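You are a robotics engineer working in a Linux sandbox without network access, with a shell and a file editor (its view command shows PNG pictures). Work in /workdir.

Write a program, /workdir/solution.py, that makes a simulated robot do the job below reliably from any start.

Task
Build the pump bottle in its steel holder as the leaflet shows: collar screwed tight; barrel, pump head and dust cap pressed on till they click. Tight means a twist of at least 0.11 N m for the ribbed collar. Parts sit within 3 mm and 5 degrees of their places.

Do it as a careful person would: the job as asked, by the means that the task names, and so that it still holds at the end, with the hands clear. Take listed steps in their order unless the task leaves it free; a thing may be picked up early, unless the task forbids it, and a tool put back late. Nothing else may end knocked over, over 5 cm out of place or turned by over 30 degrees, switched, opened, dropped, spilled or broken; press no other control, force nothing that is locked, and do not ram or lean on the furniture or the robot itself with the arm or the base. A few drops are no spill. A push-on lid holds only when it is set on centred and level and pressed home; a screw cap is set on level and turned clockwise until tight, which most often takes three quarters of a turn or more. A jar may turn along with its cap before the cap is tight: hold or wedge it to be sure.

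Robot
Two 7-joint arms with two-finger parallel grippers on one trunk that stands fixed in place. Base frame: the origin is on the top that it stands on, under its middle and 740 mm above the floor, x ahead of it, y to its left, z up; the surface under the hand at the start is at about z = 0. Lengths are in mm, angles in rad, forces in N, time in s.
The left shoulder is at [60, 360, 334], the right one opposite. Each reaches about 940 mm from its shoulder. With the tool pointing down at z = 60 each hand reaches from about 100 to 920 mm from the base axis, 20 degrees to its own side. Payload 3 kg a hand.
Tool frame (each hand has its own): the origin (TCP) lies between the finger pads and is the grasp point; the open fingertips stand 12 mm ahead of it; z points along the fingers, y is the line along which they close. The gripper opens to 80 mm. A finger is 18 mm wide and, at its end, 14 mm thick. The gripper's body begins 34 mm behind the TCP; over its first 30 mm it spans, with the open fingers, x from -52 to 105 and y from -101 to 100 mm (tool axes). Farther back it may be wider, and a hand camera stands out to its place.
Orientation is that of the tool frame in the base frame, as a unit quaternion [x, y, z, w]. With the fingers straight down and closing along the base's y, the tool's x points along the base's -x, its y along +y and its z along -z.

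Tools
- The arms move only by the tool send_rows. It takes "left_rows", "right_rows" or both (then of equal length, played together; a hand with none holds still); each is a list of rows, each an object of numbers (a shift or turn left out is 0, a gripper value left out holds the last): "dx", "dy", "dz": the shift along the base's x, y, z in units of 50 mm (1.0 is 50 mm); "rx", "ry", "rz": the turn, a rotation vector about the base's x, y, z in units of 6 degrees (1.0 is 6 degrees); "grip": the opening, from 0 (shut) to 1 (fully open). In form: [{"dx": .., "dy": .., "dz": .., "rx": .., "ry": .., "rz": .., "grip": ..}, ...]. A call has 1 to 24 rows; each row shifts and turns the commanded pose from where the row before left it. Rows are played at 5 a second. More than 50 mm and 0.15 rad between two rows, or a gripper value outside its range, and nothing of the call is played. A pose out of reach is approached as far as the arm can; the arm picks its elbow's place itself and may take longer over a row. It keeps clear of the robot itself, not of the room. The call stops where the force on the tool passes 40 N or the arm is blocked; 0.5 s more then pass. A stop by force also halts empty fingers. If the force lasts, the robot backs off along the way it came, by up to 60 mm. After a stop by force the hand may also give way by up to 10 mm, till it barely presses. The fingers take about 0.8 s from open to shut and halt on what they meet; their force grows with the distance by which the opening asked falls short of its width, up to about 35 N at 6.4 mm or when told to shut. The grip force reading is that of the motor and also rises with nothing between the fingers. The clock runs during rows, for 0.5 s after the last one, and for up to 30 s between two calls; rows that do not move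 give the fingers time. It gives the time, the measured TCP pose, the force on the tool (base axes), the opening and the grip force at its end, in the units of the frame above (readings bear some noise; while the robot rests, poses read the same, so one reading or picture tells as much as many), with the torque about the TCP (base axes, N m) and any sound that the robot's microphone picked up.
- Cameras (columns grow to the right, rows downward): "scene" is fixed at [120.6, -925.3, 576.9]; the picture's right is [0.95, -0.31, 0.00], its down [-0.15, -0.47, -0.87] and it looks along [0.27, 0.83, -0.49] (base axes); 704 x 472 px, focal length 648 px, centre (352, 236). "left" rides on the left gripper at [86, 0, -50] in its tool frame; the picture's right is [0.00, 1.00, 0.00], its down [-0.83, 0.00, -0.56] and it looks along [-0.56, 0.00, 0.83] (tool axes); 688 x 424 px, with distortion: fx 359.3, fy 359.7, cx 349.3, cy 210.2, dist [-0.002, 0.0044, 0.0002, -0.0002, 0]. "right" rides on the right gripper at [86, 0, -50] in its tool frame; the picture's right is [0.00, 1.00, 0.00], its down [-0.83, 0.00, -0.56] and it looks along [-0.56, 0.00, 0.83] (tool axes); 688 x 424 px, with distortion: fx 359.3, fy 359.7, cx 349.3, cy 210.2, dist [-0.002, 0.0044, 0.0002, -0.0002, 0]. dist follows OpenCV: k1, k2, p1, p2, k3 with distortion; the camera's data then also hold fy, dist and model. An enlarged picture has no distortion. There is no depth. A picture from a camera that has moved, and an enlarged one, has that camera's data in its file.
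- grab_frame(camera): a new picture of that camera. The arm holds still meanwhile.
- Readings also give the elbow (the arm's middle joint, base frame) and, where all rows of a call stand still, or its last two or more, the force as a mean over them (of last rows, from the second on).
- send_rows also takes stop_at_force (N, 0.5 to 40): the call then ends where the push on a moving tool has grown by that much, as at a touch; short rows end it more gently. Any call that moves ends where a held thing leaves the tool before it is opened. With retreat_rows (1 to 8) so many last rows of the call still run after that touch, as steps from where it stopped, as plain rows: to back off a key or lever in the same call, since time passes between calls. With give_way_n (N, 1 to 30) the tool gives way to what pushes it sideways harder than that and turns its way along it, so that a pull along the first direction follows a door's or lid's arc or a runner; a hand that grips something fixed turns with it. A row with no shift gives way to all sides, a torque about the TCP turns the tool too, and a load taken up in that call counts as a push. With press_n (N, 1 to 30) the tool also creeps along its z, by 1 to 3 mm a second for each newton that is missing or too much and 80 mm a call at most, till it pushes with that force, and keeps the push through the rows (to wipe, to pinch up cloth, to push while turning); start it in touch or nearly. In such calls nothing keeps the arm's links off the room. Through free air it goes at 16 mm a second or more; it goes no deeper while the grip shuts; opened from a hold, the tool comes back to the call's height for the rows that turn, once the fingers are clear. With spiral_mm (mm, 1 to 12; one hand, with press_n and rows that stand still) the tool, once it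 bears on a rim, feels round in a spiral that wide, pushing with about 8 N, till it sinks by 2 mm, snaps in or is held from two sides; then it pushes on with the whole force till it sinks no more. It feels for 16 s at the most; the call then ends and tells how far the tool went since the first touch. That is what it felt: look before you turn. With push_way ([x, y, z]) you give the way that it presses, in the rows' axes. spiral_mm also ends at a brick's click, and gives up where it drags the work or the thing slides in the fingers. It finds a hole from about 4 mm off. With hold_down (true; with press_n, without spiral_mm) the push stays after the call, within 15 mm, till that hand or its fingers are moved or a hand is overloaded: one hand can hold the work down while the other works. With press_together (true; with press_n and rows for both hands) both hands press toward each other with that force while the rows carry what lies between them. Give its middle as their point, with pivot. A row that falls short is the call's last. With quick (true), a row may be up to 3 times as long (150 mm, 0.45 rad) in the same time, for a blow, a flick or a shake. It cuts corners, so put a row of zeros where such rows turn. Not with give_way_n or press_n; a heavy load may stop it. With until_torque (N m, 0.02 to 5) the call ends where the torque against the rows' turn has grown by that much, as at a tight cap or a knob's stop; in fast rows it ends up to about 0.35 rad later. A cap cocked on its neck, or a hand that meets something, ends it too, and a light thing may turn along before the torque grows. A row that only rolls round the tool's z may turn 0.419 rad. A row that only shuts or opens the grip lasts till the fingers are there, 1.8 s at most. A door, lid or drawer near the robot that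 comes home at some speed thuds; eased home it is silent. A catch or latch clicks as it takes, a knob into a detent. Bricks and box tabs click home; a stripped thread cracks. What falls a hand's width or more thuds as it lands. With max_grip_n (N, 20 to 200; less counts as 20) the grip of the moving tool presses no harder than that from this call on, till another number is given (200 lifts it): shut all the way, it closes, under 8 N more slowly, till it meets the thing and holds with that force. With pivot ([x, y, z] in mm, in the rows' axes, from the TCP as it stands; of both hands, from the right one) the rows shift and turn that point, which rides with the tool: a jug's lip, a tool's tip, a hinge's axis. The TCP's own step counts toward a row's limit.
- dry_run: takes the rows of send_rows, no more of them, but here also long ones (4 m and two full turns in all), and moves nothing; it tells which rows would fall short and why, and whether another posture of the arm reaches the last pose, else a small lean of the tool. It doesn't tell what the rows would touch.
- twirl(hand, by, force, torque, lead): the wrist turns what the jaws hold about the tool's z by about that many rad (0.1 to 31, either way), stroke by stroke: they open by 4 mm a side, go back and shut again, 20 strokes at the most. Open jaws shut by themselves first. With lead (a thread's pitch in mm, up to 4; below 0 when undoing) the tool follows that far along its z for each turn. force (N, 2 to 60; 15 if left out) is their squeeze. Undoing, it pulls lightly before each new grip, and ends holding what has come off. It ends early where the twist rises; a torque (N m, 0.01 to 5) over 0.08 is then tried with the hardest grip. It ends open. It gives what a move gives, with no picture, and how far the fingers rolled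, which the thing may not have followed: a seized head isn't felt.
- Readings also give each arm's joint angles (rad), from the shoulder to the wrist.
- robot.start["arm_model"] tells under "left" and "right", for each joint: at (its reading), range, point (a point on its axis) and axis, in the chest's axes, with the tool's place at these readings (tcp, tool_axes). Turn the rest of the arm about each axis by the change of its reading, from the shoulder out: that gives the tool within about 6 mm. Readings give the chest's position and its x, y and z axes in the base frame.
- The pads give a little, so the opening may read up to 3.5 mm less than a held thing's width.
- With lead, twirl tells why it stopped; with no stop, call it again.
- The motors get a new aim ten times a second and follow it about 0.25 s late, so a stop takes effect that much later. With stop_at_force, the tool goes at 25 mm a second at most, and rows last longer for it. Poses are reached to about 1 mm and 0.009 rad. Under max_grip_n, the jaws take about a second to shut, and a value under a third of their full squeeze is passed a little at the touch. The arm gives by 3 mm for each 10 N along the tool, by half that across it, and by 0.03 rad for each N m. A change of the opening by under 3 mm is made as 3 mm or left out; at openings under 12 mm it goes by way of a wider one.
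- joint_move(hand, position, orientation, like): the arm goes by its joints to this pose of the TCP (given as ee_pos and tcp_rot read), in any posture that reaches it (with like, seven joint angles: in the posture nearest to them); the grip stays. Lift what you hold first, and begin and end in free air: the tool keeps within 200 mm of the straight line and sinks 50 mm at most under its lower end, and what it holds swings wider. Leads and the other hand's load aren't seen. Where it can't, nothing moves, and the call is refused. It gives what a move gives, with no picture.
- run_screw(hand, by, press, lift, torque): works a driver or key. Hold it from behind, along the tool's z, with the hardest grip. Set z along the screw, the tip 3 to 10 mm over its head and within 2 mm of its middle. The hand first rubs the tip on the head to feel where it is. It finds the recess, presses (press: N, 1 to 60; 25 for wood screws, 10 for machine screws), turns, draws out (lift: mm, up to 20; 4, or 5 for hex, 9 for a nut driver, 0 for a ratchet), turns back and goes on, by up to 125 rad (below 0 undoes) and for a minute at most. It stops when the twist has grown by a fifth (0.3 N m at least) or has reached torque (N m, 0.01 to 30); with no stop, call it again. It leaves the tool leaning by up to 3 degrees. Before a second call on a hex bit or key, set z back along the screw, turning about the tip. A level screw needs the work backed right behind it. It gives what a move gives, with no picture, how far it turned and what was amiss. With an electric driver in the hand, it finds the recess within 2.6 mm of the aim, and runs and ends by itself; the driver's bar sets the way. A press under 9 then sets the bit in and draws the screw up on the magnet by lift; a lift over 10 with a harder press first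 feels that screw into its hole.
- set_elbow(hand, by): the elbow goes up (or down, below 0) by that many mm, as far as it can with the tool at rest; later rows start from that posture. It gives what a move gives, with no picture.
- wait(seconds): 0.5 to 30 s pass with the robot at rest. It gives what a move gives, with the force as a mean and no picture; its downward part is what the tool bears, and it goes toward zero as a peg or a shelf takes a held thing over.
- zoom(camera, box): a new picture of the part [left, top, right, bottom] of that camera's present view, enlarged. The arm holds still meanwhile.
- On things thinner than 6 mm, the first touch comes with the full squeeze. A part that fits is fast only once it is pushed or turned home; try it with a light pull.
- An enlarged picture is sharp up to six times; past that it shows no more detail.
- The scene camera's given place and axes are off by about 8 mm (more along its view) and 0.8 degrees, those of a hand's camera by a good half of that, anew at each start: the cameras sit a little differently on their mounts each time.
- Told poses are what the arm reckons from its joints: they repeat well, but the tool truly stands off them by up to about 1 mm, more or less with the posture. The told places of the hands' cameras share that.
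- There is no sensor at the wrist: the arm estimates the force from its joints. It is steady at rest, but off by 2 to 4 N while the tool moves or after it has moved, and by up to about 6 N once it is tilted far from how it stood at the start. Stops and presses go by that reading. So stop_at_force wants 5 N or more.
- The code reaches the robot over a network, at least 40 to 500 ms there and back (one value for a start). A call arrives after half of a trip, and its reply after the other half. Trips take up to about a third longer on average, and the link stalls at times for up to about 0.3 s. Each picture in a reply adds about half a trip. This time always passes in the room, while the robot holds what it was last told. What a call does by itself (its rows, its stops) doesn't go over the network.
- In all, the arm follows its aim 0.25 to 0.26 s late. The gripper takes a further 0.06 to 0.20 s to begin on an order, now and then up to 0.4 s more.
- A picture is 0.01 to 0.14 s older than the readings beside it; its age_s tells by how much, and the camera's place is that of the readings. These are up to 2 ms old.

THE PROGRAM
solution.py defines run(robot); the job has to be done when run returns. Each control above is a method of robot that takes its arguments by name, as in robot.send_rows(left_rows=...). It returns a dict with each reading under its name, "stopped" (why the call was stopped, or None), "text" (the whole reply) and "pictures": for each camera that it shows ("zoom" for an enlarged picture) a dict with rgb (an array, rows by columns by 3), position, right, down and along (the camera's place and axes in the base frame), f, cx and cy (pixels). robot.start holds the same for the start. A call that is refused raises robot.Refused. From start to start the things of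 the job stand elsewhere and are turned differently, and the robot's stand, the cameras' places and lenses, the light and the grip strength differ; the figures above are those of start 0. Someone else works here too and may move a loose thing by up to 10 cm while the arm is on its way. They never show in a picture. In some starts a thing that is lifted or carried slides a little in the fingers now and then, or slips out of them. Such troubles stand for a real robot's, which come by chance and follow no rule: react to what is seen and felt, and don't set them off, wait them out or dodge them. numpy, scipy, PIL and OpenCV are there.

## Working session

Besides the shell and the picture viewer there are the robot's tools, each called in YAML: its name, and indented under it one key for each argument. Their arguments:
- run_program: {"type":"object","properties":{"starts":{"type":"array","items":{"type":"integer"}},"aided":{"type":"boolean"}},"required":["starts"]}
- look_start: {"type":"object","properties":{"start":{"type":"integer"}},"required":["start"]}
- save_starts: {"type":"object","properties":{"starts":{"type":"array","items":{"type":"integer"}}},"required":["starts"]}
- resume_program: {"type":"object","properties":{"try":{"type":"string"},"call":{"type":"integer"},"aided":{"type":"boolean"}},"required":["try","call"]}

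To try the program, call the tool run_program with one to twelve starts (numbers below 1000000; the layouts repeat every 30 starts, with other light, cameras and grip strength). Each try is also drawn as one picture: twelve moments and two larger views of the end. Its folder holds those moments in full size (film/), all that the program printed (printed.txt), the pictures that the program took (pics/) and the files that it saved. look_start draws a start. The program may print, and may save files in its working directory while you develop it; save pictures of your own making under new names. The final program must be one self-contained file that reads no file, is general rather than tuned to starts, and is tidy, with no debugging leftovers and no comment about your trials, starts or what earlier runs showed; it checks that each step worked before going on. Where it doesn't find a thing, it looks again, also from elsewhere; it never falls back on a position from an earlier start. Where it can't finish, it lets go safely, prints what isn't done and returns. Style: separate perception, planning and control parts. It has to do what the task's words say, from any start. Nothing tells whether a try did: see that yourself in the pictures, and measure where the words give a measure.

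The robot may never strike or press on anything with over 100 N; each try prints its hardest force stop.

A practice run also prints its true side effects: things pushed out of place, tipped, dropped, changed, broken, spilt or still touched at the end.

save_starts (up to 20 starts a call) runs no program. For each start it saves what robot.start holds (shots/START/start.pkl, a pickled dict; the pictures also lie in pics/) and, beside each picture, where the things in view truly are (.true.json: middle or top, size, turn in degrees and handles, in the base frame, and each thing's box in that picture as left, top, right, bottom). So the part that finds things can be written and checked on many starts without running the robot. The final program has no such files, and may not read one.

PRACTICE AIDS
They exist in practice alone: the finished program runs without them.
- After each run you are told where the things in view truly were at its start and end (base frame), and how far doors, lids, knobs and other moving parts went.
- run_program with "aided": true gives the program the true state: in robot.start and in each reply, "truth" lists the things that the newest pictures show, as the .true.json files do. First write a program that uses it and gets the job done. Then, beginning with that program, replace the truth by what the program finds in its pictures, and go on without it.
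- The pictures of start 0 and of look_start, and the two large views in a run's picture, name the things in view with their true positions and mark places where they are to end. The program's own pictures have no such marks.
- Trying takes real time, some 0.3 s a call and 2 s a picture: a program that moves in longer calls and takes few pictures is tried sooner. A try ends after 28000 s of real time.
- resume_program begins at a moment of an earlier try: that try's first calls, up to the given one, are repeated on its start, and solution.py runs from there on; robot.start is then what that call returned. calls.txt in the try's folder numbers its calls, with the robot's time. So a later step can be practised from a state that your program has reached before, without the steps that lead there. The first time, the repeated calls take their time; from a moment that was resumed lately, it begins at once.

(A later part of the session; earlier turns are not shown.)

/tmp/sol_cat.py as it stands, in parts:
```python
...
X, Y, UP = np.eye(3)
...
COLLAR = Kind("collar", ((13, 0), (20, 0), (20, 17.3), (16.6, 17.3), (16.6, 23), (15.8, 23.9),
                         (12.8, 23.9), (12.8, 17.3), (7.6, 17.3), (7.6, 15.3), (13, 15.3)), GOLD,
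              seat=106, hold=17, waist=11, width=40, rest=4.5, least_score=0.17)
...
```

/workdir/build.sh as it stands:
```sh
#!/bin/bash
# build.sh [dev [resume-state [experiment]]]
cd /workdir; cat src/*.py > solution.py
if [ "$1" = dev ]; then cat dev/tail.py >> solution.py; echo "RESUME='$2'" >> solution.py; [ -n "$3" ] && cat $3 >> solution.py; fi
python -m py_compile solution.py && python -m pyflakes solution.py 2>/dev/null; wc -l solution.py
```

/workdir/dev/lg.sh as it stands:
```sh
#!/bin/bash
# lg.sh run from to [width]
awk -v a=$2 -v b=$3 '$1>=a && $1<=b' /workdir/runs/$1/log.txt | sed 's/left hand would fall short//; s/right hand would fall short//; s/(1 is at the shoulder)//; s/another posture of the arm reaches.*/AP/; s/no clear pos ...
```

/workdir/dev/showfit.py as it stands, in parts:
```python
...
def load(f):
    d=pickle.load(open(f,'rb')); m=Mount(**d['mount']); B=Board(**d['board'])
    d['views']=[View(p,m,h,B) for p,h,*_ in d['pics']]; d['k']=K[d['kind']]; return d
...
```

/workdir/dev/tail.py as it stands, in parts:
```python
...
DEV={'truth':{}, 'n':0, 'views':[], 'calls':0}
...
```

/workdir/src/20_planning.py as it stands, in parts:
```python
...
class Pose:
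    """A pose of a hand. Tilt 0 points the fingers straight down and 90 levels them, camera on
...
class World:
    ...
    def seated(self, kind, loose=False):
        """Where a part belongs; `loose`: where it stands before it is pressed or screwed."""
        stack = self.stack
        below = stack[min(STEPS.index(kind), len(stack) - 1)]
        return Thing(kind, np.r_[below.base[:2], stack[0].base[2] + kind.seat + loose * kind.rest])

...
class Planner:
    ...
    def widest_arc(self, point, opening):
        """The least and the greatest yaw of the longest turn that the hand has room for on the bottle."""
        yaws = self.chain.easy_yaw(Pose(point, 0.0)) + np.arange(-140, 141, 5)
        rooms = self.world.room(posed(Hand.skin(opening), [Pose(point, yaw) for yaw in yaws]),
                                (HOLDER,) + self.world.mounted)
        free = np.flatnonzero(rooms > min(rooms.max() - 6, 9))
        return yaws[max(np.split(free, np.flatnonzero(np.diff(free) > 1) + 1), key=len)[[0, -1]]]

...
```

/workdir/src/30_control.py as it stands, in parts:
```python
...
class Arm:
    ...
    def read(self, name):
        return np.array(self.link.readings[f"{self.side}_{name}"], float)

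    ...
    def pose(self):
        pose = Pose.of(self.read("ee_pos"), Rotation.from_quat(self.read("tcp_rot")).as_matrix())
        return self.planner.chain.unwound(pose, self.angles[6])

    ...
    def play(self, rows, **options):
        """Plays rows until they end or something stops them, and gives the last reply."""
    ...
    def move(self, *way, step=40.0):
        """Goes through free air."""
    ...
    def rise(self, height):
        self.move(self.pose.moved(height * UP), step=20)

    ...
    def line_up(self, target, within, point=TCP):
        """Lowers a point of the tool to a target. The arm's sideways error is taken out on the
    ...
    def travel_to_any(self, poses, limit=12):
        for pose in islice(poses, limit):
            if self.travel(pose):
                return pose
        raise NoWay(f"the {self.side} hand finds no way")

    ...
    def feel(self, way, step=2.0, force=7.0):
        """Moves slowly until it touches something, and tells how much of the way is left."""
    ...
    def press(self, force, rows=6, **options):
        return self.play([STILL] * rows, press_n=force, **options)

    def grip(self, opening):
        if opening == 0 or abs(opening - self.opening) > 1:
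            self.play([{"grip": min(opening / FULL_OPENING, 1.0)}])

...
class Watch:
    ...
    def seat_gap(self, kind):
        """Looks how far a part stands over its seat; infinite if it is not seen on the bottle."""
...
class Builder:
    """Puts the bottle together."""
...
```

```bash
cd /workdir && dev/lg.sh 038_start6 396 406 330; echo; dev/lg.sh 038_start11 58 72 200; echo;  dev/lg.sh 038_start10 60 68 200; grep 'still\|examine' runs/038_start10/out.txt | cut -c1-140
```

```text
396   sr left 9 [ 228.6 -123.2 216.6] -108.7 -15.0 0.1 [-1.6, -0.4, -0.7] 53.9 q0.8,-0.0,0.4,2.5,0.3,0.5,-1.0
397   zoom left 0 [ 228.6 -123.2 216.6] -108.7 -15.0 0.1 [-1.6, -0.4, -0.7] 53.9
398   dry_run left 11 [ 228.6 -123.2 216.6] -108.7 -15.0 0.1 [-1.6, -0.4, -0.7] 53.9
399   sr left 18 [ 215.8 -157. 178. ] 22.1 0.1 0.0 [-1.2, 1.3, -0.6] 53.9 q1.0,0.2,0.3,2.2,-0.1,0.7,1.7
400   sr left 1 [ 216.8 -158. 172. ] 22.1 0.1 0.1 [-1.4, 0.4, -0.3] 53.9 q1.0,0.2,0.3,2.2,-0.1,0.7,1.7
401   sr left 2 [ 216.8 -157.8 167.3] 22.1 0.1 0.1 [-1.0, 0.0, -0.8] 53.9 q1.0,0.2,0.3,2.2,-0.1,0.7,1.7
402   sr left 2 [ 217.9 -157.9 163.8] 22.1 0.1 0.1 [-0.8, -0.1, -0.6] 53.9 q1.0,0.2,0.3,2.2,-0.1,0.7,1.7
403   sr left 2 [ 217. -158.2 160.7] 22.1 0.1 0.1 [-0.2, 0.7, -0.8] 53.9 q1.0,0.2,0.3,2.2,-0.1,0.7,1.7
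404   dry_run left 2 [ 217. -158.2 160.7] 22.1 0.1 0.1 [-0.2, 0.7, -0.8] 53.9
405   sr left 2 [ 217. -158. 160.7] 22.1 0.1 0.1 [-0.3, 0.6, -1.1] 53.9 q1.0,0.2,0.3,2.2,-0.1,0.7,1.7
406   sr left 7 {'F': 8.0} [ 216.8 -157.4 133.9] 22.1 0.1 0.1 [-0.3, -0.2, -0.1] 53.9 q1.0,0.3,0.3,2.3,-0.1,0.6,1.8

58   sr left 8 [ 281.7 -242.3 102.7] -149.9 0.3 -0.2 [2.3, 1.1, 0.5] 38.6 q0.9,0.6,0.4,1.8,-0.4,0.7,-1.2
59   zoom left 0 [ 281.7 -242.3 102.7] -149.9 0.3 -0.2 [2.3, 1.1, 0.5] 38.6
60   zoom left 0 [ 281.7 -242.3 102.7] -149.9 0.3 -0.2 [2.3, 1.1, 0.5] 38.6
61   sr left 3 [ 283.4 -241.8 73.2] -149.9 0.3 -0.1 [-0.3, 0.9, -0.8] 38.4 q0.9,0.7,0.4,1.8,-0.4,0.7,-1.2
62   sr left 1 [ 282.2 -241.7 64.6] -149.8 0.3 -0.2 [-0.3, 1.9, 0.1] 38.4 q0.9,0.7,0.4,1.8,-0.4,0.7,-1.2
63   sr left 2 [ 282.9 -241.1 61. ] -149.9 0.3 -0.2 [0.3, -0.2, -1.8] 38.4 q0.9,0.7,0.4,1.8,-0.4,0.7,-1.2
64   sr left 2 [ 282.4 -242. 56.9] -149.9 0.3 -0.2 [2.0, -0.2, -2.7] 38.4 q0.9,0.7,0.4,1.8,-0.4,0.7,-1.1
65   sr left 10 {'F': 7.0} [ 282.6 -242.2 50.4] -149.9 0.3 -0.2 [0.6, 1.4, 1.0] 38.4 q0.9,0.7,0.4,1.8,-0.4,0.7,-1.1 stopped in row 5 (left hand): touch
66   sr left 7 {'F': 7.0} [ 282.6 -242.1 44.3] -149.9 0.3 -0.2 [-1.2, 1.2, -0.9] 38.4 q0.9,0.8,0.3,1.8,-0.4,0.7,-1.1 stopped in row 7 (left hand): touch
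67   sr left 4 {'F': 7.0} [ 282.6 -242.1 44.3] -149.9 0.3 -0.2 [0.2, 0.8, -1.3] 38.4 q0.9,0.8,0.3,1.8,-0.4,0.6,-1.1 stopped in row 3 (left hand): touch
68   sr left 6 {'press_n': 10, 'spiral_mm': 3} [ 284.3 -244.6 44. ] -149.1 0.3 0.3 [2.5, 3.5, 7.9] 38.4 q0.9,0.8,0.4,1.8,-0.4,0.6,-1.1 ['the left tool went since the first touch:[1.7, -2.4, -0.4]']
69   sr left 8 {'press_n': 2} [ 282.3 -244.8 43.9] -149.7 0.3 0.2 [-0.4, 1.5, 1.9] 38.4 q0.9,0.8,0.4,1.8,-0.4,0.7,-1.1
70   sr left 1 [ 281.7 -244.8 43.8] -149.7 0.3 0.2 [-2.1, -0.7, 0.5] 54.3 q0.9,0.8,0.4,1.8,-0.4,0.7,-1.1
71   sr left 2 [ 281.2 -245. 77.4] -149.7 0.3 0.2 [-1.1, -1.3, 0.0] 54.3 q0.9,0.7,0.4,1.8,-0.4,0.7,-1.1
72   dry_run left 3 [ 281.2 -245. 77.4] -149.7 0.3 0.2 [-1.1, -1.3, 0.0] 54.3

60   sr left 2 [267.3 -81.1 60.2] 150.6 -0.4 -0.0 [1.2, 1.4, -2.1] 38.6 q1.4,0.4,-0.2,2.4,0.2,0.4,-2.7
61   sr left 2 [268.3 -81.3 56.3] 150.5 -0.4 -0.0 [3.1, 0.6, -1.2] 38.6 q1.3,0.4,-0.2,2.4,0.2,0.4,-2.7
62   sr left 2 [267.5 -81.4 51.7] 150.5 -0.4 -0.0 [2.2, 1.3, -0.9] 38.6 q1.3,0.4,-0.2,2.4,0.2,0.3,-2.7
63   sr left 8 {'F': 7.0} [267.6 -81.3 47.3] 150.5 -0.4 -0.0 [1.2, 0.1, 0.0] 38.6 q1.3,0.4,-0.2,2.4,0.2,0.3,-2.7 stopped in row 6 (left hand): touch
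64   sr left 6 {'F': 7.0} [267.5 -81.1 47.2] 150.5 -0.4 -0.0 [1.1, 1.2, -2.0] 38.6 q1.3,0.4,-0.2,2.4,0.2,0.3,-2.7 stopped in row 3 (left hand): touch
65   sr left 6 {'press_n': 10, 'spiral_mm': 3} [267.4 -81. 41. ] 150.1 -0.2 0.1 [1.1, 0.1, -0.9] 38.6 q1.3,0.4,-0.2,2.4,0.2,0.3,-2.7 stopped in row 6 (left hand): it sank and bears again, or is ['the 
66   sr left 8 {'press_n': 2} [267.8 -81.6 41.2] 150.1 -0.2 0.1 [0.2, 1.4, 4.0] 38.6 q1.3,0.4,-0.2,2.4,0.2,0.3,-2.7
67   sr left 1 [267.8 -81.4 41.1] 150.1 -0.2 0.1 [0.8, 0.1, -1.7] 53.6 q1.3,0.4,-0.2,2.4,0.2,0.3,-2.7
68   sr left 2 [266.9 -80.9 72.9] 150.0 -0.2 0.1 [0.9, 0.3, -1.7] 53.6 q1.3,0.3,-0.2,2.4,0.2,0.4,-2.6
   #0 41 examine foot [207.66  66.1    9.  ] d [ 0.45 -0.53  1.54] l0.0 s0.47 x0.96 err [ 0.66 -0.9  -0.35]
   #1 46 still foot [207.23  66.37   9.  ] d [-0.42  0.27  0.  ] l0.0 s0.52 x0.00 err [ 0.23 -0.63 -0.35]
   #2 56 still holder [267.62 -81.51   9.  ] d [-0.08 -0.18  0.  ] l0.0 s0.45 x0.00 err [ 0.62 -0.51  0.  ]
   #4 75 examine foot [267.07 -82.24  19.17] d [-0.62 -0.9   0.17] l0.0 s0.47 x1.00 err [ 1.07 -0.24 -0.18]
   #5 81 examine piston [174.46 -72.56   9.  ] d [0.12 0.12 1.57] l0.0 s0.42 x1.00 err [ 0.46 -0.56  0.5 ]
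   #6 86 still piston [174.43 -72.47   9.  ] d [-0.03  0.1   0.  ] l0.0 s0.52 x0.00 err [ 0.43 -0.47  0.5 ]
   #7 96 still foot [266.92 -82.15  19.17] d [-0.15  0.09  0.  ] l0.0 s0.47 x0.00 err [ 0.92 -0.15 -0.18]
   #9 111 examine piston [267.15 -83.18  43.12] d [ 0.08 -0.95  0.12] l0.0 s0.50 x1.00 err [ 1.15 -0.18  0.62]
   #10 117 examine barrel [338.74  -3.97  28.74] d [-0.23  1.58  1.08] l89.9 s0.25 x0.93 err [ 0.53  0.29 -0.22]
   #11 121 still barrel [338.7   -3.99  28.74] d [-0.04 -0.01  0.  ] l89.9 s0.27 x0.00 err [ 0.5   0.28 -0.22]
   #12 142 examine barrel [285.85  35.36  28.77] d [ 0.66 -0.42 -0.23] l90.0 s0.25 x1.00 err [ 0.68 -0.68 -0.2 ]
   #13 146 still barrel [286.33  35.62  28.77] d [0.48 0.27 0.  ] l90.0 s0.32 x0.00 err [ 1.16 -0.41 -0.2 ]
   #14 169 examine barrel [329.31  40.24   9.  ] d [-0.69  0.24  0.  ] l0.0 s0.24 x0.43 err [0.31 0.24 0.  ]
   #15 173 still barrel [329.05  39.43   9.  ] d [-0.26 -0.81  0.  ] l0.0 s0.33 x0.00 err [ 0.05 -0.57  0.  ]
   #16 184 still piston [267.09 -82.75  43.12] d [-0.06  0.43  0.  ] l0.0 s0.51 x0.00 err [1.09 0.25 0.62]
   #18 215 examine barrel [268.64 -85.45  37.82] d [ 1.49 -2.27 -0.68] l0.0 s0.23 x0.67 err [ 1.64 -1.45 -0.18]
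   #19 225 examine pump [ 217.14 -266.91    9.  ] d [1.47 1.23 1.5 ] l0.0 s0.34 x1.00 err [ 1.14 -0.91  0.1 ]
   #20 229 still pump [ 216.85 -266.71    9.  ] d [-0.29  0.2   0.  ] l0.0 s0.45 x0.00 err [ 0.85 -0.71  0.1 ]
   #21 240 still barrel [268.6  -85.62  37.82] d [-0.04 -0.16  0.  ] l0.0 s0.22 x0.00 err [ 1.6  -1.62 -0.18]
   #23 259 examine pump [268.9  -86.6  107.36] d [ 0.25 -1.15  0.36] l0.0 s0.33 x1.00 err [ 0.9  -0.6  -0.54]
   #24 265 examine collar [ 278.78 -294.96    9.  ] d [-0.17 -0.07  0.48] l0.0 s0.35 x0.40 err [ 0.78 -0.96 -0.05]
   #25 270 still collar [ 278.5  -295.04    9.  ] d [-0.27 -0.07  0.  ] l0.0 s0.40 x0.00 err [ 0.5  -1.04 -0.05]
   #26 280 still pump [268.92 -86.55 107.36] d [0.02 0.05 0.  ] l0.0 s0.32 x0.00 err [ 0.92 -0.55 -0.54]
   #28 340 examine collar [270.8  -88.38 114.98] d [ 1.9  -1.78 -1.52] l0.0 s0.42 x0.51 err [ 0.8  -0.38 -0.07]
   #29 387 examine collar [271.69 -88.74 114.57] d [ 0.9  -0.36 -1.93] l0.0 s0.39 x0.57 err [ 1.69 -0.74 -0.48]
   #30 393 examine head [ 373.79 -217.82    9.  ] d [-0.12  0.45  1.39] l0.0 s0.43 x0.97 err [1.79 0.18 0.  ]
   #31 398 still head [ 373.31 -218.17    9.  ] d [-0.48 -0.35  0.  ] l0.0 s0.54 x0.00 err [ 1.31 -0.17  0.  ]
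   #32 408 still collar [270.73 -88.75 114.57] d [-0.97 -0.01  0.  ] l0.0 s0.44 x0.00 err [ 0.73 -0.75 -0.48]
   #34 434 examine head [271.53 -89.69 136.59] d [-0.16 -0.94 -1.74] l0.0 s0.51 x1.00 err [1.53 0.31 0.59]
   #35 442 examine cap [ 250.65 -197.95    9.  ] d [1.34 0.   1.37] l0.0 s0.43 x0.97 err [ 0.65 -0.95  0.  ]
   #36 446 still cap [ 250.62 -197.73    9.  ] d [-0.03  0.22  0.  ] l0.0 s0.42 x0.00 err [ 0.62 -0.73  0.  ]
   #37 456 still head [271.56 -89.86 136.59] d [ 0.02 -0.18  0.  ] l0.0 s0.52 x0.00 err [1.56 0.14 0.59]
   #39 482 examine cap [271.46 -89.61 133.13] d [-0.07  0.07 -0.21] l0.0 s0.40 x0.00 err [ 0.46 -0.61  0.13]
```

```bash
cd /workdir && cat dev/t_tight.py; grep 'still\|examine' runs/038_start11/out.txt | cut -c1-140; dev/lg.sh 038_start11 392 445 150 | grep -v dry_run
```

```text
from P import *
import json
def truth(s):
    T={}
    for c in ['scene','left','right']:
        for t in json.load(open(f'/workdir/shots/{s}/pics/000_{c}.true.json'))['things']: T[t['name']]=t
    return T
def world(s):
    S=pickle.load(open(f'/workdir/shots/{s}/start.pkl','rb')); T=truth(s)
    ch={h:Chain(S['arm_model'][h],np.array(S['chest position']),np.array(S['chest axes'])) for h in('left','right')}
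    W=World([(np.array([0,0,934.]),25.)]+[(c.shoulder+a*UP,r) for c in ch.values() for a,r in ((90,80.),(-175,100.))])
    L=T['pump bottle leaflet']['centre']; B=T['pump kit board']['centre'] if 'pump kit board' in T else [L[0]-242,L[1],0]
    W.board=Board(np.array([B[0],B[1],9.]),Y,np.array([280,135.])); W.leaflet=Leaflet(np.array([L[0]-98,L[1],0.]),unit([-.87,0,.5]),215)
    for n,k in NAMES.items():
        if n not in T: print('missing',n); continue
        t=T[n]; c=np.array(t['centre'],float)
        ax=heading(t['yaw']) if k is BARREL and c[2]<40 else UP
        W.things[k]=Thing(k,c-ax*k.height/2,ax)
        if ax is UP: W.things[k].base[2]=9
    return W,ch
if __name__=='__main__':
  for s in map(int,sys.argv[1:] or range(30)):
    W,ch=world(s); pl=Planner(W,ch['left']); pr=Planner(W,ch['right']); t0=time.time()
    for k in STEPS[:5]: W.mount(W.seated(k))
    h=W.things[HOLDER].base
    for tilts in (0,):
      P=plan_tightening({'left':pl,'right':pr})
      print(s,h[:2],'dR %.0f'%(level_distance(h,ch['right'].shoulder)),len(P),str([(a.side[0],int(a.way[0].yaw),a.way[0].tilt,int(b.way[0].yaw),b.way[0].tilt,int(a.merit),int(b.merit),int(gap_between(a.links,b.links))) for a,b in P[:3]]).replace(' ','').replace("'",''),'%.0fs'%(time.time()-t0),flush=True)
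      if len(P)>5: break
   #0 44 examine foot [323.83 -48.91   9.  ] d [-0.36 -0.81  0.77] l0.0 s0.42 x1.00 err [-0.17  0.09 -0.35]
   #1 49 still foot [324.06 -49.18   9.  ] d [ 0.24 -0.27  0.  ] l0.0 s0.49 x0.00 err [ 0.06 -0.18 -0.35]
   #2 59 still holder [ 282.93 -241.66    9.  ] d [0.5  0.17 0.  ] l0.0 s0.41 x0.00 err [-0.07  0.34  0.  ]
   #4 77 examine foot [ 281.87 -245.28   18.97] d [-0.28 -0.3  -0.03] l0.0 s0.38 x1.00 err [-0.13 -0.28 -0.38]
   #5 83 examine piston [ 203.65 -140.07    9.  ] d [ 0.24 -0.83  1.97] l0.0 s0.40 x1.00 err [-0.35 -0.07  0.5 ]
   #6 88 still piston [ 203.97 -139.94    9.  ] d [0.32 0.13 0.  ] l0.0 s0.48 x0.00 err [-0.03  0.06  0.5 ]
   #7 98 still foot [ 281.9  -244.98   18.97] d [0.03 0.3  0.  ] l0.0 s0.47 x0.00 err [-0.1   0.02 -0.38]
   #9 117 examine piston [ 282.1  -245.38   43.78] d [ 0.23 -0.1   0.78] l0.0 s0.48 x1.00 err [ 0.1  -0.38  1.28]
   #10 123 examine barrel [ 358.21 -200.54   30.39] d [ 0.59 -1.11  2.39] l90.5 s0.19 x1.00 err [0.86 0.86 0.99]
   #11 127 still barrel [ 353.98 -197.37   30.39] d [-4.24  3.17  0.  ] l90.5 s0.03 x0.00 err [  5.62 -52.97   0.99]
   #12 158 examine piston [ 281.67 -245.23   42.91] d [-0.44  0.15 -0.09] l0.0 s0.47 x1.00 err [-0.33 -0.23  0.41]
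   #13 164 examine barrel [ 419.94 -113.04   31.02] d [ 2.28 -0.18  0.82] l90.9 s0.24 x1.00 err [0.53 0.53 1.33]
   #14 168 still barrel [ 417.8  -113.71   31.02] d [-2.14 -0.67  0.  ] l90.9 s0.18 x0.00 err [-1.61 -0.14  1.33]
   #15 191 examine barrel [389.44 -41.38   9.  ] d [-0.56 -1.38  0.  ] l0.0 s0.26 x0.36 err [-0.56  0.62  0.  ]
   #16 195 still barrel [389.32 -41.57   9.  ] d [-0.12 -0.19  0.  ] l0.0 s0.29 x0.00 err [-0.68  0.43  0.  ]
   #17 205 still piston [ 281.49 -244.98   42.91] d [-0.18  0.25  0.  ] l0.0 s0.52 x0.00 err [-0.51  0.02  0.41]
   #19 236 examine barrel [ 282.45 -246.53   36.95] d [ 0.78 -1.3  -1.55] l0.0 s0.21 x0.73 err [-0.55 -0.53 -0.05]
   #20 242 examine pump [ 326.63 -117.94    9.  ] d [-0.25 -0.41  0.05] l0.0 s0.41 x1.00 err [-0.37  0.06  0.1 ]
   #21 246 still pump [ 326.71 -117.81    9.  ] d [0.09 0.13 0.  ] l0.0 s0.44 x0.00 err [-0.29  0.19  0.1 ]
   #22 256 still barrel [ 283.89 -247.01   36.95] d [ 1.44 -0.48  0.  ] l0.0 s0.25 x0.00 err [ 0.89 -1.01 -0.05]
   #24 276 examine pump [ 283.47 -247.37  106.38] d [ 1.02 -0.84 -0.62] l0.0 s0.37 x1.00 err [ 0.47 -0.37 -0.52]
   #25 285 examine collar [ 242.5 -424.1    9. ] d [-0.87 -1.6  -0.1 ] l0.0 s0.28 x0.13 err [-0.5  -1.1  -0.05]
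   #26 295 examine collar [ 243.08 -422.74    9.  ] d [  0.52  -2.4  -24.53] l0.0 s0.40 x0.50 err [ 0.08  0.26 -0.05]
   #27 300 still collar [ 242.29 -424.1     9.  ] d [-0.79 -1.37  0.  ] l0.0 s0.47 x0.00 err [-0.71 -1.1  -0.05]
   #28 322 examine collar [ 388.64 -140.49    9.  ] d [-1.36 -0.49  0.  ] l0.0 s0.30 x0.30 err [-1.36 -0.49 -0.05]
   #29 327 still collar [ 389.98 -140.08    9.  ] d [1.33 0.41 0.  ] l0.0 s0.41 x0.00 err [-0.02 -0.08 -0.05]
   #30 337 still pump [ 282.9  -247.12  106.38] d [-0.57  0.25  0.  ] l0.0 s0.36 x0.00 err [-0.1  -0.12 -0.52]
   #32 396 examine collar [ 283.84 -245.4   114.76] d [ 0.37  1.97 -1.74] l0.0 s0.27 x0.50 err [-0.16  0.6  -0.29]
   #33 460 examine collar [ 284.1  -245.4   114.87] d [ 0.26  0.   -1.63] l0.0 s0.27 x0.58 err [ 0.1   0.6  -0.18]
   #34 466 examine head [ 449.61 -250.88    9.  ] d [ 0.88 -0.01 -1.39] l0.0 s0.32 x0.99 err [1.61 0.12 0.  ]
   #35 471 still head [ 449.09 -251.06    9.  ] d [-0.52 -0.18  0.  ] l0.0 s0.52 x0.00 err [ 1.09 -0.06  0.  ]
   #36 481 still collar [ 284.04 -245.89  114.87] d [-0.05 -0.49  0.  ] l0.0 s0.46 x0.00 err [ 0.04  0.11 -0.18]
   #38 521 examine head [ 284.05 -246.54  136.55] d [-0.04 -1.14 -1.79] l0.0 s0.53 x1.00 err [2.05 0.46 0.55]
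   #39 527 examine cap [ 415.11 -416.77    9.  ] d [0.11 0.95 0.42] l0.0 s0.24 x0.81 err [0.11 0.23 0.  ]
   #40 561 examine cap [ 414.51 -416.12    9.  ] d [-0.6   0.65  0.  ] l0.0 s0.22 x0.84 err [-0.49  0.88  0.  ]
   #41 565 still cap [ 415.   -416.29    9.  ] d [ 0.49 -0.17  0.  ] l0.0 s0.35 x0.00 err [-0.    0.71  0.  ]
   #42 591 examine cap [ 391.57 -140.9     9.  ] d [ 1.57 -0.9   0.  ] l0.0 s0.40 x0.91 err [-0.43  0.1   0.  ]
   #43 595 still cap [ 391.53 -140.69    9.  ] d [-0.04  0.21  0.  ] l0.0 s0.41 x0.00 err [-0.47  0.31  0.  ]
   #44 606 still head [ 283.   -246.9   136.55] d [-1.06 -0.36  0.  ] l0.0 s0.54 x0.00 err [ 1.    0.1  -0.45]
   #46 638 examine cap [ 283.84 -246.63  132.92] d [-0.22 -0.09 -0.41] l0.0 s0.33 x0.00 err [-0.16  0.37 -0.08]
392   sr left 3 [ 258. -221.8 216.9] -45.1 -15.1 -0.3 [-1.0, 0.1, -1.4] 54.1 q0.9,0.3,0.4,2.1,-0.4,0.6,0.8
393   zoom left 0 [ 258. -221.8 216.9] -45.1 -15.1 -0.3 [-1.0, 0.1, -1.4] 54.1
395   sr left 9 [ 292.9 -212.2 216.5] -104.9 -14.9 0.1 [-0.5, 2.0, -0.9] 54.1 q0.4,0.4,0.7,2.1,-0.1,0.6,-0.6
396   zoom left 0 [ 292.9 -212.2 216.5] -104.9 -14.9 0.1 [-0.5, 2.0, -0.9] 54.1
398   sr left 4 [ 292.7 -211.9 320.6] -104.9 -14.9 0.1 [-0.2, -0.7, -0.3] 54.1 q0.3,0.2,0.8,2.0,0.0,0.8,-0.7
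399   joint_move left 0 [475.3 79.7 364.7] -52.9 -1.8 4.7 [-0.4, 0.2, 0.2] 54.1 q0.2,-0.2,0.4,2.2,0.0,1.1,-0.3
400   joint_move left 0 [430.4 359.9 420.1] -0.0 0.0 0.1 [0.1, -1.9, -1.2] 54.1 q-0.0,-0.6,0.0,2.4,0.0,1.3,0.0
401   sr right 1 [-215.6 -753. 419.8] -125.1 -0.2 0.0 [-0.2, 1.0, -0.9] 63.9 q-2.2,-0.3,0.0,2.1,0.0,1.3,0.0
402   joint_move right 0 [ 40.1 -752.6 396.7] -65.8 6.7 16.9 [0.0, -0.3, -0.4] 63.9 q-1.8,-0.4,0.1,2.2,0.2,1.5,-0.6
403   joint_move right 0 [ 235.5 -625.4 387.4] -0.1 -10.5 34.6 [-0.5, -0.8, -1.7] 63.9 q-1.5,-0.5,0.2,2.4,0.4,1.8,-1.3
404   joint_move right 0 [ 318.9 -437.1 389.5] 71.2 -46.3 29.4 [-0.3, -0.4, -1.7] 63.9 q-1.2,-0.6,0.4,2.5,0.6,2.0,-2.0
405   joint_move right 0 [ 291. -259.2 398.6] 120.0 -70.1 0.1 [1.0, 0.1, 0.4] 63.9 q-1.0,-0.7,0.6,2.6,0.9,2.3,-2.7
407   sr right 13 [ 293.4 -259.5 203.9] 120.0 -69.9 -0.1 [-0.3, -0.5, 2.6] 63.9 q-1.1,-0.2,0.9,2.8,0.8,1.6,-2.9
408   sr right 17 {'F': 9.0} [ 291.7 -259.3 119.2] 120.0 -69.9 -0.1 [1.3, 0.9, 1.5] 63.9 q-1.0,0.3,0.8,2.8,0.7,1.2,-2.8
409   sr right 6 {'F': 9.0} [ 286.8 -250.7 94.3] 120.0 -69.9 -0.1 [-0.6, 0.6, 1.1] 63.9 q-1.0,0.4,0.8,2.8,0.7,1.1,-2.8
410   sr right 1 [ 286.7 -250.7 94.3] 120.0 -69.9 -0.1 [-0.5, 0.6, 1.2] 38.6 q-1.0,0.4,0.8,2.8,0.7,1.1,-2.8
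411   joint_move left 0 [481.9 65.9 391.2] -24.1 0.0 0.2 [0.0, 2.5, -0.9] 54.1 q0.6,-0.1,0.1,2.1,0.0,1.2,0.2
411   REFUSED left [ 284. -245. 295.] [ 1.2 0.32 0.02 1.73 -0.01 1.09 0.38] joint_move was refused: it found no way there; nothing moved
412   joint_move left 0 [494.2 -12.2 480.5] -23.6 -11.3 -4.3 [-0.3, 0.9, -1.0] 54.1 q0.7,-0.1,-0.0,1.9,0.0,1.2,0.3
412   REFUSED left [ 284. -245. 295.] [ 1.2 0.32 0.02 1.73 -0.01 1.09 0.38] joint_move was refused: it found no way there; nothing moved
413   joint_move left 0 [ 347. -110.1 314.4] -35.6 6.8 6.1 [1.0, 0.3, 1.4] 54.1 q1.2,0.1,-0.1,1.9,-0.0,1.2,0.4
413   REFUSED left [ 284. -245. 295.] [ 1.2 0.32 0.02 1.73 -0.01 1.09 0.38] joint_move was refused: it found no way there; nothing moved
414   joint_move left 0 [ 271.6 -140.4 314. ] -38.3 5.8 10.5 [0.6, -1.7, 1.2] 54.1 q1.4,0.1,-0.2,1.9,-0.1,1.3,0.6
414   REFUSED left [ 284. -245. 295.] [ 1.2 0.32 0.02 1.73 -0.01 1.09 0.38] joint_move was refused: it found no way there; nothing moved
415   joint_move left 0 [443.8 107.8 384.2] -19.0 4.9 2.2 [0.0, 0.5, -1.6] 54.1 q0.7,-0.2,-0.1,2.2,-0.0,1.3,0.3
416   joint_move left 0 [429.4 360. 419.9] 0.2 0.0 -0.1 [-0.4, 0.8, 1.0] 54.1 q-0.0,-0.6,0.0,2.4,0.0,1.3,0.0
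417   sr right 1 [ 286.7 -250.6 94.2] 120.0 -69.9 -0.1 [-0.7, 0.5, 1.0] 63.7 q-1.0,0.4,0.8,2.8,0.7,1.1,-2.8
418   sr right 22 [ 291.4 -258.1 398.7] 120.1 -69.8 -0.1 [0.4, -1.0, -1.7] 63.7 q-1.0,-0.7,0.6,2.6,0.9,2.3,-2.7
419   joint_move right 0 [ 319. -437.3 392. ] 71.5 -46.6 29.3 [0.2, 1.8, -0.5] 63.7 q-1.3,-0.6,0.5,2.5,0.7,2.1,-2.0
420   joint_move right 0 [ 235.4 -624.8 389.9] 0.1 -10.7 34.5 [1.1, 0.8, -0.9] 63.7 q-1.6,-0.5,0.3,2.4,0.5,1.8,-1.3
421   joint_move right 0 [ 40.4 -751.4 399.5] -65.5 6.7 17.0 [0.0, 0.9, -0.9] 63.7 q-1.9,-0.4,0.2,2.2,0.2,1.5,-0.7
422   joint_move right 0 [-215.6 -753.5 420.1] -125.0 0.2 -0.2 [0.2, 0.4, -0.9] 63.7 q-2.2,-0.3,-0.0,2.1,-0.0,1.3,0.0
423   joint_move right 0 [ 44.9 -762.9 393.8] -62.2 8.0 15.5 [0.7, -0.7, -1.4] 63.7 q-1.7,-0.3,0.1,2.2,0.2,1.5,-0.7
424   joint_move right 0 [ 246.9 -636.1 383.2] 7.1 -8.3 34.2 [-0.9, -0.9, -2.0] 63.7 q-1.4,-0.4,0.2,2.3,0.3,1.8,-1.3
425   joint_move right 0 [ 331.1 -440.9 385.6] 82.3 -45.3 30.0 [-0.8, -0.2, -1.0] 63.7 q-1.1,-0.4,0.4,2.4,0.5,2.0,-2.0
426   joint_move right 0 [ 295.2 -256.5 398.8] 135.2 -70.0 0.1 [0.6, 1.6, 0.4] 63.7 q-0.8,-0.5,0.5,2.5,0.7,2.2,-2.7
428   sr right 13 [ 295.1 -256.8 203.5] 135.1 -69.9 -0.3 [0.6, 0.9, 2.0] 63.7 q-0.8,-0.0,0.7,2.7,0.6,1.6,-2.8
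429   sr right 17 {'F': 9.0} [ 295.4 -256.7 119.1] 135.1 -69.9 -0.3 [0.3, 1.3, 2.0] 63.7 q-0.8,0.3,0.6,2.6,0.5,1.3,-2.8
430   sr right 6 {'F': 9.0} [ 288. -249.2 93.8] 135.1 -69.9 -0.3 [1.9, 0.2, 1.0] 63.7 q-0.7,0.4,0.6,2.6,0.5,1.2,-2.8
431   sr right 1 [ 288. -249.3 93.8] 135.0 -69.9 -0.3 [1.9, 0.2, 1.1] 39.1 q-0.7,0.4,0.6,2.6,0.5,1.2,-2.8
432   joint_move left 0 [481.8 65.7 390.8] -16.6 0.0 0.2 [-0.9, 0.4, -1.7] 54.1 q0.6,-0.1,0.0,2.1,0.0,1.2,0.3
433   joint_move left 0 [ 284.8 -245. 294.8] -33.0 -0.1 -0.1 [0.1, 0.2, -2.1] 54.1 q1.2,0.3,0.0,1.7,-0.0,1.1,0.6
435   sr left 4 [ 283.3 -245.8 244.7] -33.0 0.0 0.0 [0.2, -1.1, -0.9] 54.1 q1.2,0.4,0.0,1.8,-0.0,1.0,0.7
436   sr left 17 {'F': 9.0} [ 283.7 -245.4 159.5] -33.0 0.1 -0.0 [0.5, -0.8, 0.6] 54.1 q1.2,0.5,0.1,1.8,-0.0,0.8,0.7
437   sr left 5 {'F': 9.0} [ 283.3 -245.7 134.8] -33.0 0.1 -0.0 [-2.0, 1.2, 0.8] 54.1 q1.2,0.5,0.1,1.8,-0.0,0.8,0.7
438   sr left 1 [ 283.5 -245.6 135.6] -33.0 0.1 0.1 [0.0, 3.3, 0.2] 39.1 q1.2,0.5,0.1,1.8,-0.0,0.8,0.7
439   sr left 1 [ 283.5 -245.7 135.6] -33.0 0.1 0.1 [0.1, 3.4, 0.2] 39.1 q1.2,0.5,0.1,1.8,-0.0,0.8,0.7
440   sr left 1 [ 283.5 -245.7 135.6] -33.0 0.1 0.1 [-0.1, 3.4, 0.1] 39.1 q1.2,0.5,0.1,1.8,-0.0,0.8,0.7
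441   sr left 1 [ 283.5 -245.7 135.6] -33.0 0.1 0.1 [0.0, 3.3, 0.1] 39.1 q1.2,0.5,0.1,1.8,-0.0,0.8,0.7
442   sr left 1 [ 283.6 -245.5 135.6] -33.6 0.1 0.1 [1.4, 3.0, -0.2] 39.1 q1.2,0.5,0.1,1.8,-0.0,0.8,0.7
443   sr left 1 [ 283. -245.8 135.5] -34.1 0.1 0.1 [0.3, -0.4, -1.3] 54.1 q1.2,0.5,0.1,1.8,-0.0,0.8,0.7
444   sr left 12 [ 283.7 -245.4 294.3] -33.1 0.0 0.1 [-0.6, 0.1, 0.9] 54.1 q1.1,0.3,0.1,1.7,-0.0,1.1,0.7
```

```bash
cd /workdir && ls dev/ && cat > dev/x_twist.py <<'E'

def build(self):
    arm,world=self.left,self.world
    seat,opening=world.seated(COLLAR).base,COLLAR.girth+14
    least,most=arm.planner.widest_arc(seat+COLLAR.hold*UP,opening)
    arm.grip(opening)
    arm.travel_to_any(Pose(seat+(COLLAR.hold+45)*UP,yaw) for yaw in np.linspace(most,least,5))
    arm.line_up(seat+(COLLAR.hold+28)*UP,0.6)
    arm.feel(seat+(COLLAR.hold+2)*UP-arm.pose.position,step=4.0,force=8.0)
    start=arm.pose
    def sweep(tag,deg,n,**o):
        T=[]
        for _ in range(n):
            arm.play([{"rz":-deg/6}],**o); T.append(arm.read('torque')[2])
        print(tag,deg,np.array(T),'mean %.3f sd %.3f'%(np.mean(T[2:]),np.std(T[2:])),arm.read('force'),arm.pose.position)
    for f in (28,20,12):
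        sweep('free',2,12)
        arm.move(start)
        arm.grip(0); arm.press(f)
        sweep('press %d'%f,2,12,press_n=f)
        arm.press(2,rows=8)
        sweep('light',2,8)
        arm.grip(opening)
        arm.move(start)
    arm.rise(50)
    self.watch.seat_gap(COLLAR)
    print({k:(t['centre'],t['yaw']) for k,t in DEV['truth'].items()})
Builder.build=build
E
./build.sh dev /workdir/runs/038_start6/state_tighten_397.pkl dev/x_twist.py
```

```text
P.py
ba.py
exp1.py
kin.py
lg.sh
lib0.py
mont.py
ou.sh
refit.py
rims.py
showfit.py
sub.py
t_16.py
t_plan.py
t_survey.py
t_tight.py
t_wall.py
tail.py
x_room.py
x_single.py
x_tight.py
2202 solution.py
```

resume_program:
  try: "038_start6"
  call: 397
  aided: true

```text
start 6: the program ran to its end; ended at 650 s after 127 calls; force stops 0; side effects: none; picture: runs/039_start6/film.png
truly, at the start (base frame, mm): steel bottle holder middle [216.0, -156.0, 18.0], turned -46.0 degrees; bottle foot middle [181.0, -40.0, 24.0], turned 28.0 degrees; piston middle [171.0, 149.0, 16.0], turned -53.0 degrees; pump middle [207.0, -308.0, 32.0], turned -175.0 degrees; frosted barrel middle [311.0, -21.0, 29.0], turned -163.0 degrees; ribbed collar middle [281.0, -299.0, 21.0], turned -167.0 degrees; pump head middle [352.0, -119.0, 22.0], turned -126.0 degrees; dust cap middle [380.0, -310.0, 27.0], turned -21.0 degrees; pump bottle leaflet middle [529.0, -120.0, 133.0], turned -90.0 degrees; pump kit board middle [287.0, -120.0, 12.0], turned -90.0 degrees
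truly, at the end (base frame, mm): steel bottle holder middle [217.0, -159.0, 18.0], turned -47.0 degrees; bottle foot middle [217.0, -159.0, 34.0], turned 178.0 degrees; piston middle [217.0, -158.0, 50.0], turned 97.0 degrees; pump middle [217.0, -158.0, 130.0], turned -27.0 degrees; frosted barrel middle [217.0, -159.0, 82.0], turned -161.0 degrees; ribbed collar middle [217.0, -159.0, 127.0], turned 162.0 degrees; pump head middle [352.0, -119.0, 22.0], turned -126.0 degrees; dust cap middle [380.0, -310.0, 27.0], turned -21.0 degrees; pump kit board middle [287.0, -121.0, 12.0], turned -90.0 degrees; pump bottle leaflet middle [529.0, -120.0, 133.0], turned -90.0 degrees
end call 524 clock 650.1 real 216 think 0 rss 161
```

```bash
cd /workdir && cat $(ls -dt runs/* | head -1)/out.txt
```

```text
free 2 [ 0.09  0.02 -0.02  0.    0.07  0.11  0.08  0.06 -0.01 -0.02  0.03  0.01] mean 0.031 sd 0.044 [-0.2  1.  -0.9] [ 216.7 -158.   133.7]
press 28 2 [0.06 0.06 0.12 0.13 0.06 0.08 0.07 0.12 0.21 0.16 0.18 0.24] mean 0.137 sd 0.057 [-0.5  4.9 28.3] [ 217.4 -160.5  132.8]
light 2 [0.02 0.02 0.06 0.07 0.19 0.16 0.05 0.01] mean 0.090 sd 0.064 [ 0.7 -0.7  4.5] [ 215.7 -158.4  133.1]
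free 2 [-0.03 -0.09 -0.08 -0.07  0.02 -0.03  0.    0.09  0.08  0.09  0.08  0.12] mean 0.030 sd 0.069 [ 0.3  0.6 -1.7] [ 217.1 -157.1  132.1]
press 20 2 [0.09 0.11 0.11 0.12 0.09 0.02 0.01 0.11 0.07 0.12 0.03 0.02] mean 0.070 sd 0.043 [-0.7  3.  20. ] [ 216.9 -160.9  134.6]
light 2 [ 0.04 -0.06 -0.01 -0.03 -0.03  0.04 -0.02 -0.01] mean -0.010 sd 0.024 [-1.3  0.2  4.4] [ 216.5 -158.7  134.9]
free 2 [-0.06  0.01  0.06  0.01 -0.04 -0.07 -0.04  0.   -0.03  0.03  0.04 -0.08] mean -0.012 sd 0.045 [-0.6  0.9 -2.1] [ 215.9 -157.4  132.6]
press 12 2 [ 0.09  0.04  0.01 -0.06 -0.04 -0.04 -0.03 -0.02 -0.01 -0.01  0.   -0.05] mean -0.025 sd 0.022 [-1.9  2.4 11.6] [ 217.6 -159.4  133.3]
light 2 [ 0.03 -0.07  0.    0.04 -0.03  0.    0.02 -0.03] mean 0.000 sd 0.025 [-0.6  0.7  2. ] [ 216.6 -158.7  133.8]
   #0 524 examine collar [ 216.71 -158.74  114.94] d [-0.2  -0.92 -1.56] l0.0 s0.37 x0.65 err [-0.29  0.26 -0.11]
{'steel bottle holder': ([217.0, -159.0, 18.0], -47.0), 'bottle foot': ([217.0, -159.0, 34.0], 178.0), 'piston': ([217.0, -158.0, 50.0], 97.0), 'pump': ([217.0, -158.0, 130.0], -27.0), 'frosted barrel': ([217.0, -159.0, 82.0], -161.0), 'ribbed collar': ([217.0, -159.0, 127.0], 162.0), 'pump head': ([352.0, -119.0, 22.0], -126.0), 'dust cap': ([380.0, -310.0, 27.0], -21.0), 'pump kit board': ([287.0, -121.0, 12.0], -90.0), 'pump bottle leaflet': ([529.0, -120.0, 133.0], -90.0)}
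end call 524 clock 650.1 real 216 think 0 rss 161
```

```bash
cd /workdir && cat dev/P.py dev/t_16.py dev/x_tight.py; ls runs/037_start16/state*; grep -n REFUSED runs/037_start16/log.txt | cut -c1-200 | head; python - <<'E'
import pickle,numpy as np
np.set_printoptions(precision=2,suppress=True)
S=pickle.load(open('/workdir/runs/038_start6/start.pkl','rb'))
for k,v in S['arm_model']['right'].items(): print(k,np.array(v))
E
```

```text
import sys,pickle,glob,time
src=''.join(open('/workdir/src/'+f).read() for f in sorted(__import__('os').listdir('/workdir/src')) if f.endswith('.py'))
import types
M=types.ModuleType('sol'); sys.modules['sol']=M; open('/tmp/sol_cat.py','w').write(src); exec(compile(src,'/tmp/sol_cat.py','exec'),M.__dict__)
globals().update({k:v for k,v in M.__dict__.items() if not k.startswith('__')})
np.set_printoptions(precision=2,suppress=True,linewidth=200)
NAMES={'steel bottle holder':HOLDER,'bottle foot':FOOT,'piston':PISTON,'frosted barrel':BARREL,'pump':PUMP,'ribbed collar':COLLAR,'pump head':HEAD,'dust cap':CAP}
def fingers(state,h):
    P=np.array(state[h+'_ee_pos']); Q=Rotation.from_quat(state[h+'_tcp_rot']).as_matrix(); o=state[h+'_opening']/2; out=[]
    for s in(-1,1):
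        out.append(np.array([[x,s*(o+y),z] for x in(-11,11) for y in(-1,16) for z in(-7,14)])@Q.T+P)
        out.append(np.array([[x,s*(o+y),z] for x in(-12,12) for y,z in((6,0),(17,0),(10,-34),(30,-34),(30,-20))])@Q.T+P)
    return out
def draw(view,things,s=1,fd={}):
    im=cv2.resize(view.rgb[:,:,::-1],None,fx=s,fy=s,interpolation=cv2.INTER_CUBIC)
    for t in things:
        F=fd.get(t.kind) or fd.setdefault(t.kind,Finder(t.kind))
        u,v,d,w=F.fine.trace(view,t.base[None],t.axis[None])
        for a,b,c in zip(u[0],v[0],w[0]):
            if c>0 and abs(a)<5000 and abs(b)<5000: cv2.circle(im,(int(((a+.5)*s-.5)*4),int(((b+.5)*s-.5)*4)),3,(0,255,0),-1,cv2.LINE_AA,2)
    return im
import json
def load_pic(png):
    j=json.load(open(png[:-4]+'.json')); j['rgb']=cv2.imread(png)[:,:,::-1].copy(); return j
def pose_of_pic(p):
    A=np.array([p['right'],p['down'],p['along']]); u,_,v=np.linalg.svd(A); A=u@v
    axes=A.T@CAMERA_AXES
    u,_,v=np.linalg.svd(axes); axes=u@v
    return Pose.of(np.array(p['position'])-axes@CAMERA_PLACE,axes)
def view_of(png,m,opening=80,board=None):
    p=load_pic(png); P=pose_of_pic(p)
    return View(p,m,[P.place(h) for h in Hand.finger_hulls(opening)],board)
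from t_tight import *
W,ch=world(int(sys.argv[1])); PL={h:Planner(W,ch[h]) for h in ch}
for k in STEPS[:5]: W.mount(W.seated(k))
for way,room in PL['left'].side_holds():
    print('hold',way[0].yaw,way[0].tilt,int(room),{s[0]:[int(m) for m,_,_ in p.postures(way)][:3] for s,p in PL.items()})
for tilt in (0,-25,25,-45,45):
  o=''
  for yaw in np.arange(-180,180,15)+12:
    pose=Pose(W.things[COLLAR].at(COLLAR.hold+3-min(abs(tilt)/5,7)),yaw,tilt); way=[pose,pose.moved(80*UP),pose.moved(160*UP)]
    swept=[pose.turned(-STROKE*s) for s in (1,.5,0)]; hand=posed(Hand.skin(54)[::2],swept).reshape(-1,4); room=W.room(hand,W.mounted)
    if room>4: o+=' %d:%s'%(yaw,''.join(s[0] for s,p in PL.items() if p.postures([swept[0]]+way)))
  print('turn',tilt,o)
def build(self):
    self.tighten(); print(self.faults); print(self.watch.seat_gap(COLLAR))
Builder.build=build
runs/037_start16/state_barrel_118.pkl
runs/037_start16/state_cap_478.pkl
runs/037_start16/state_collar_226.pkl
runs/037_start16/state_foot_40.pkl
runs/037_start16/state_head_431.pkl
runs/037_start16/state_piston_78.pkl
runs/037_start16/state_pump_191.pkl
runs/037_start16/state_tighten_347.pkl
363:362 0 0 REFUSED left [ 180. -224.  295.] [ 1.33  0.18  0.04  1.94 -0.01  1.03 -1.3 ] joint_move was refused: it found no way there; nothing moved
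365:363 0 0 REFUSED left [ 180. -224.  295.] [ 1.33  0.18  0.04  1.94 -0.01  1.03 -1.3 ] joint_move was refused: it found no way there; nothing moved
367:364 0 0 REFUSED left [ 180. -224.  295.] [ 1.33  0.18  0.04  1.94 -0.01  1.03 -1.3 ] joint_move was refused: it found no way there; nothing moved
369:365 0 0 REFUSED left [ 180. -224.  295.] [ 1.33  0.18  0.04  1.94 -0.01  1.03 -1.3 ] joint_move was refused: it found no way there; nothing moved
389:384 0 0 REFUSED left [ 180. -224.  295.] [ 1.33  0.18  0.04  1.94 -0.01  1.03 -1.3 ] joint_move was refused: it found no way there; nothing moved
391:385 0 0 REFUSED left [ 180. -224.  295.] [ 1.33  0.18  0.04  1.94 -0.01  1.03 -1.3 ] joint_move was refused: it found no way there; nothing moved
393:386 0 0 REFUSED left [ 180. -224.  295.] [ 1.33  0.18  0.04  1.94 -0.01  1.03 -1.3 ] joint_move was refused: it found no way there; nothing moved
395:387 0 0 REFUSED left [ 180. -224.  295.] [ 1.33  0.18  0.04  1.94 -0.01  1.03 -1.3 ] joint_move was refused: it found no way there; nothing moved
at [ 0.01 -0.42  0.01  2.57  0.01  0.99  0.02]
range [[-2.86  2.86]
 [-1.73  1.73]
 [-2.86  2.86]
 [ 0.1   3.04]
 [-2.86  2.86]
 [-0.58  3.12]
 [-3.65  2.08]]
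point [[  60.  -360.     0. ]
 [  60.  -360.     0. ]
 [ -68.5 -361.4  288.7]
 [   6.9 -359.8  322.3]
 [ 373.2 -353.1  180.8]
 [ 373.2 -353.1  180.8]
 [ 461.2 -351.5   73.8]]
axis [[ 0.    0.    1.  ]
 [-0.01  1.    0.  ]
 [-0.41 -0.    0.91]
 [-0.02  1.   -0.  ]
 [ 0.84  0.01 -0.55]
 [-0.02  1.    0.  ]
 [ 0.    0.   -1.  ]]
slides [False False False False False False False]
tcp [ 461.2 -351.5  -26.2]
tool_axes [[-1. -0. -0.]
 [-0.  1.  0.]
 [ 0.  0. -1.]]
```

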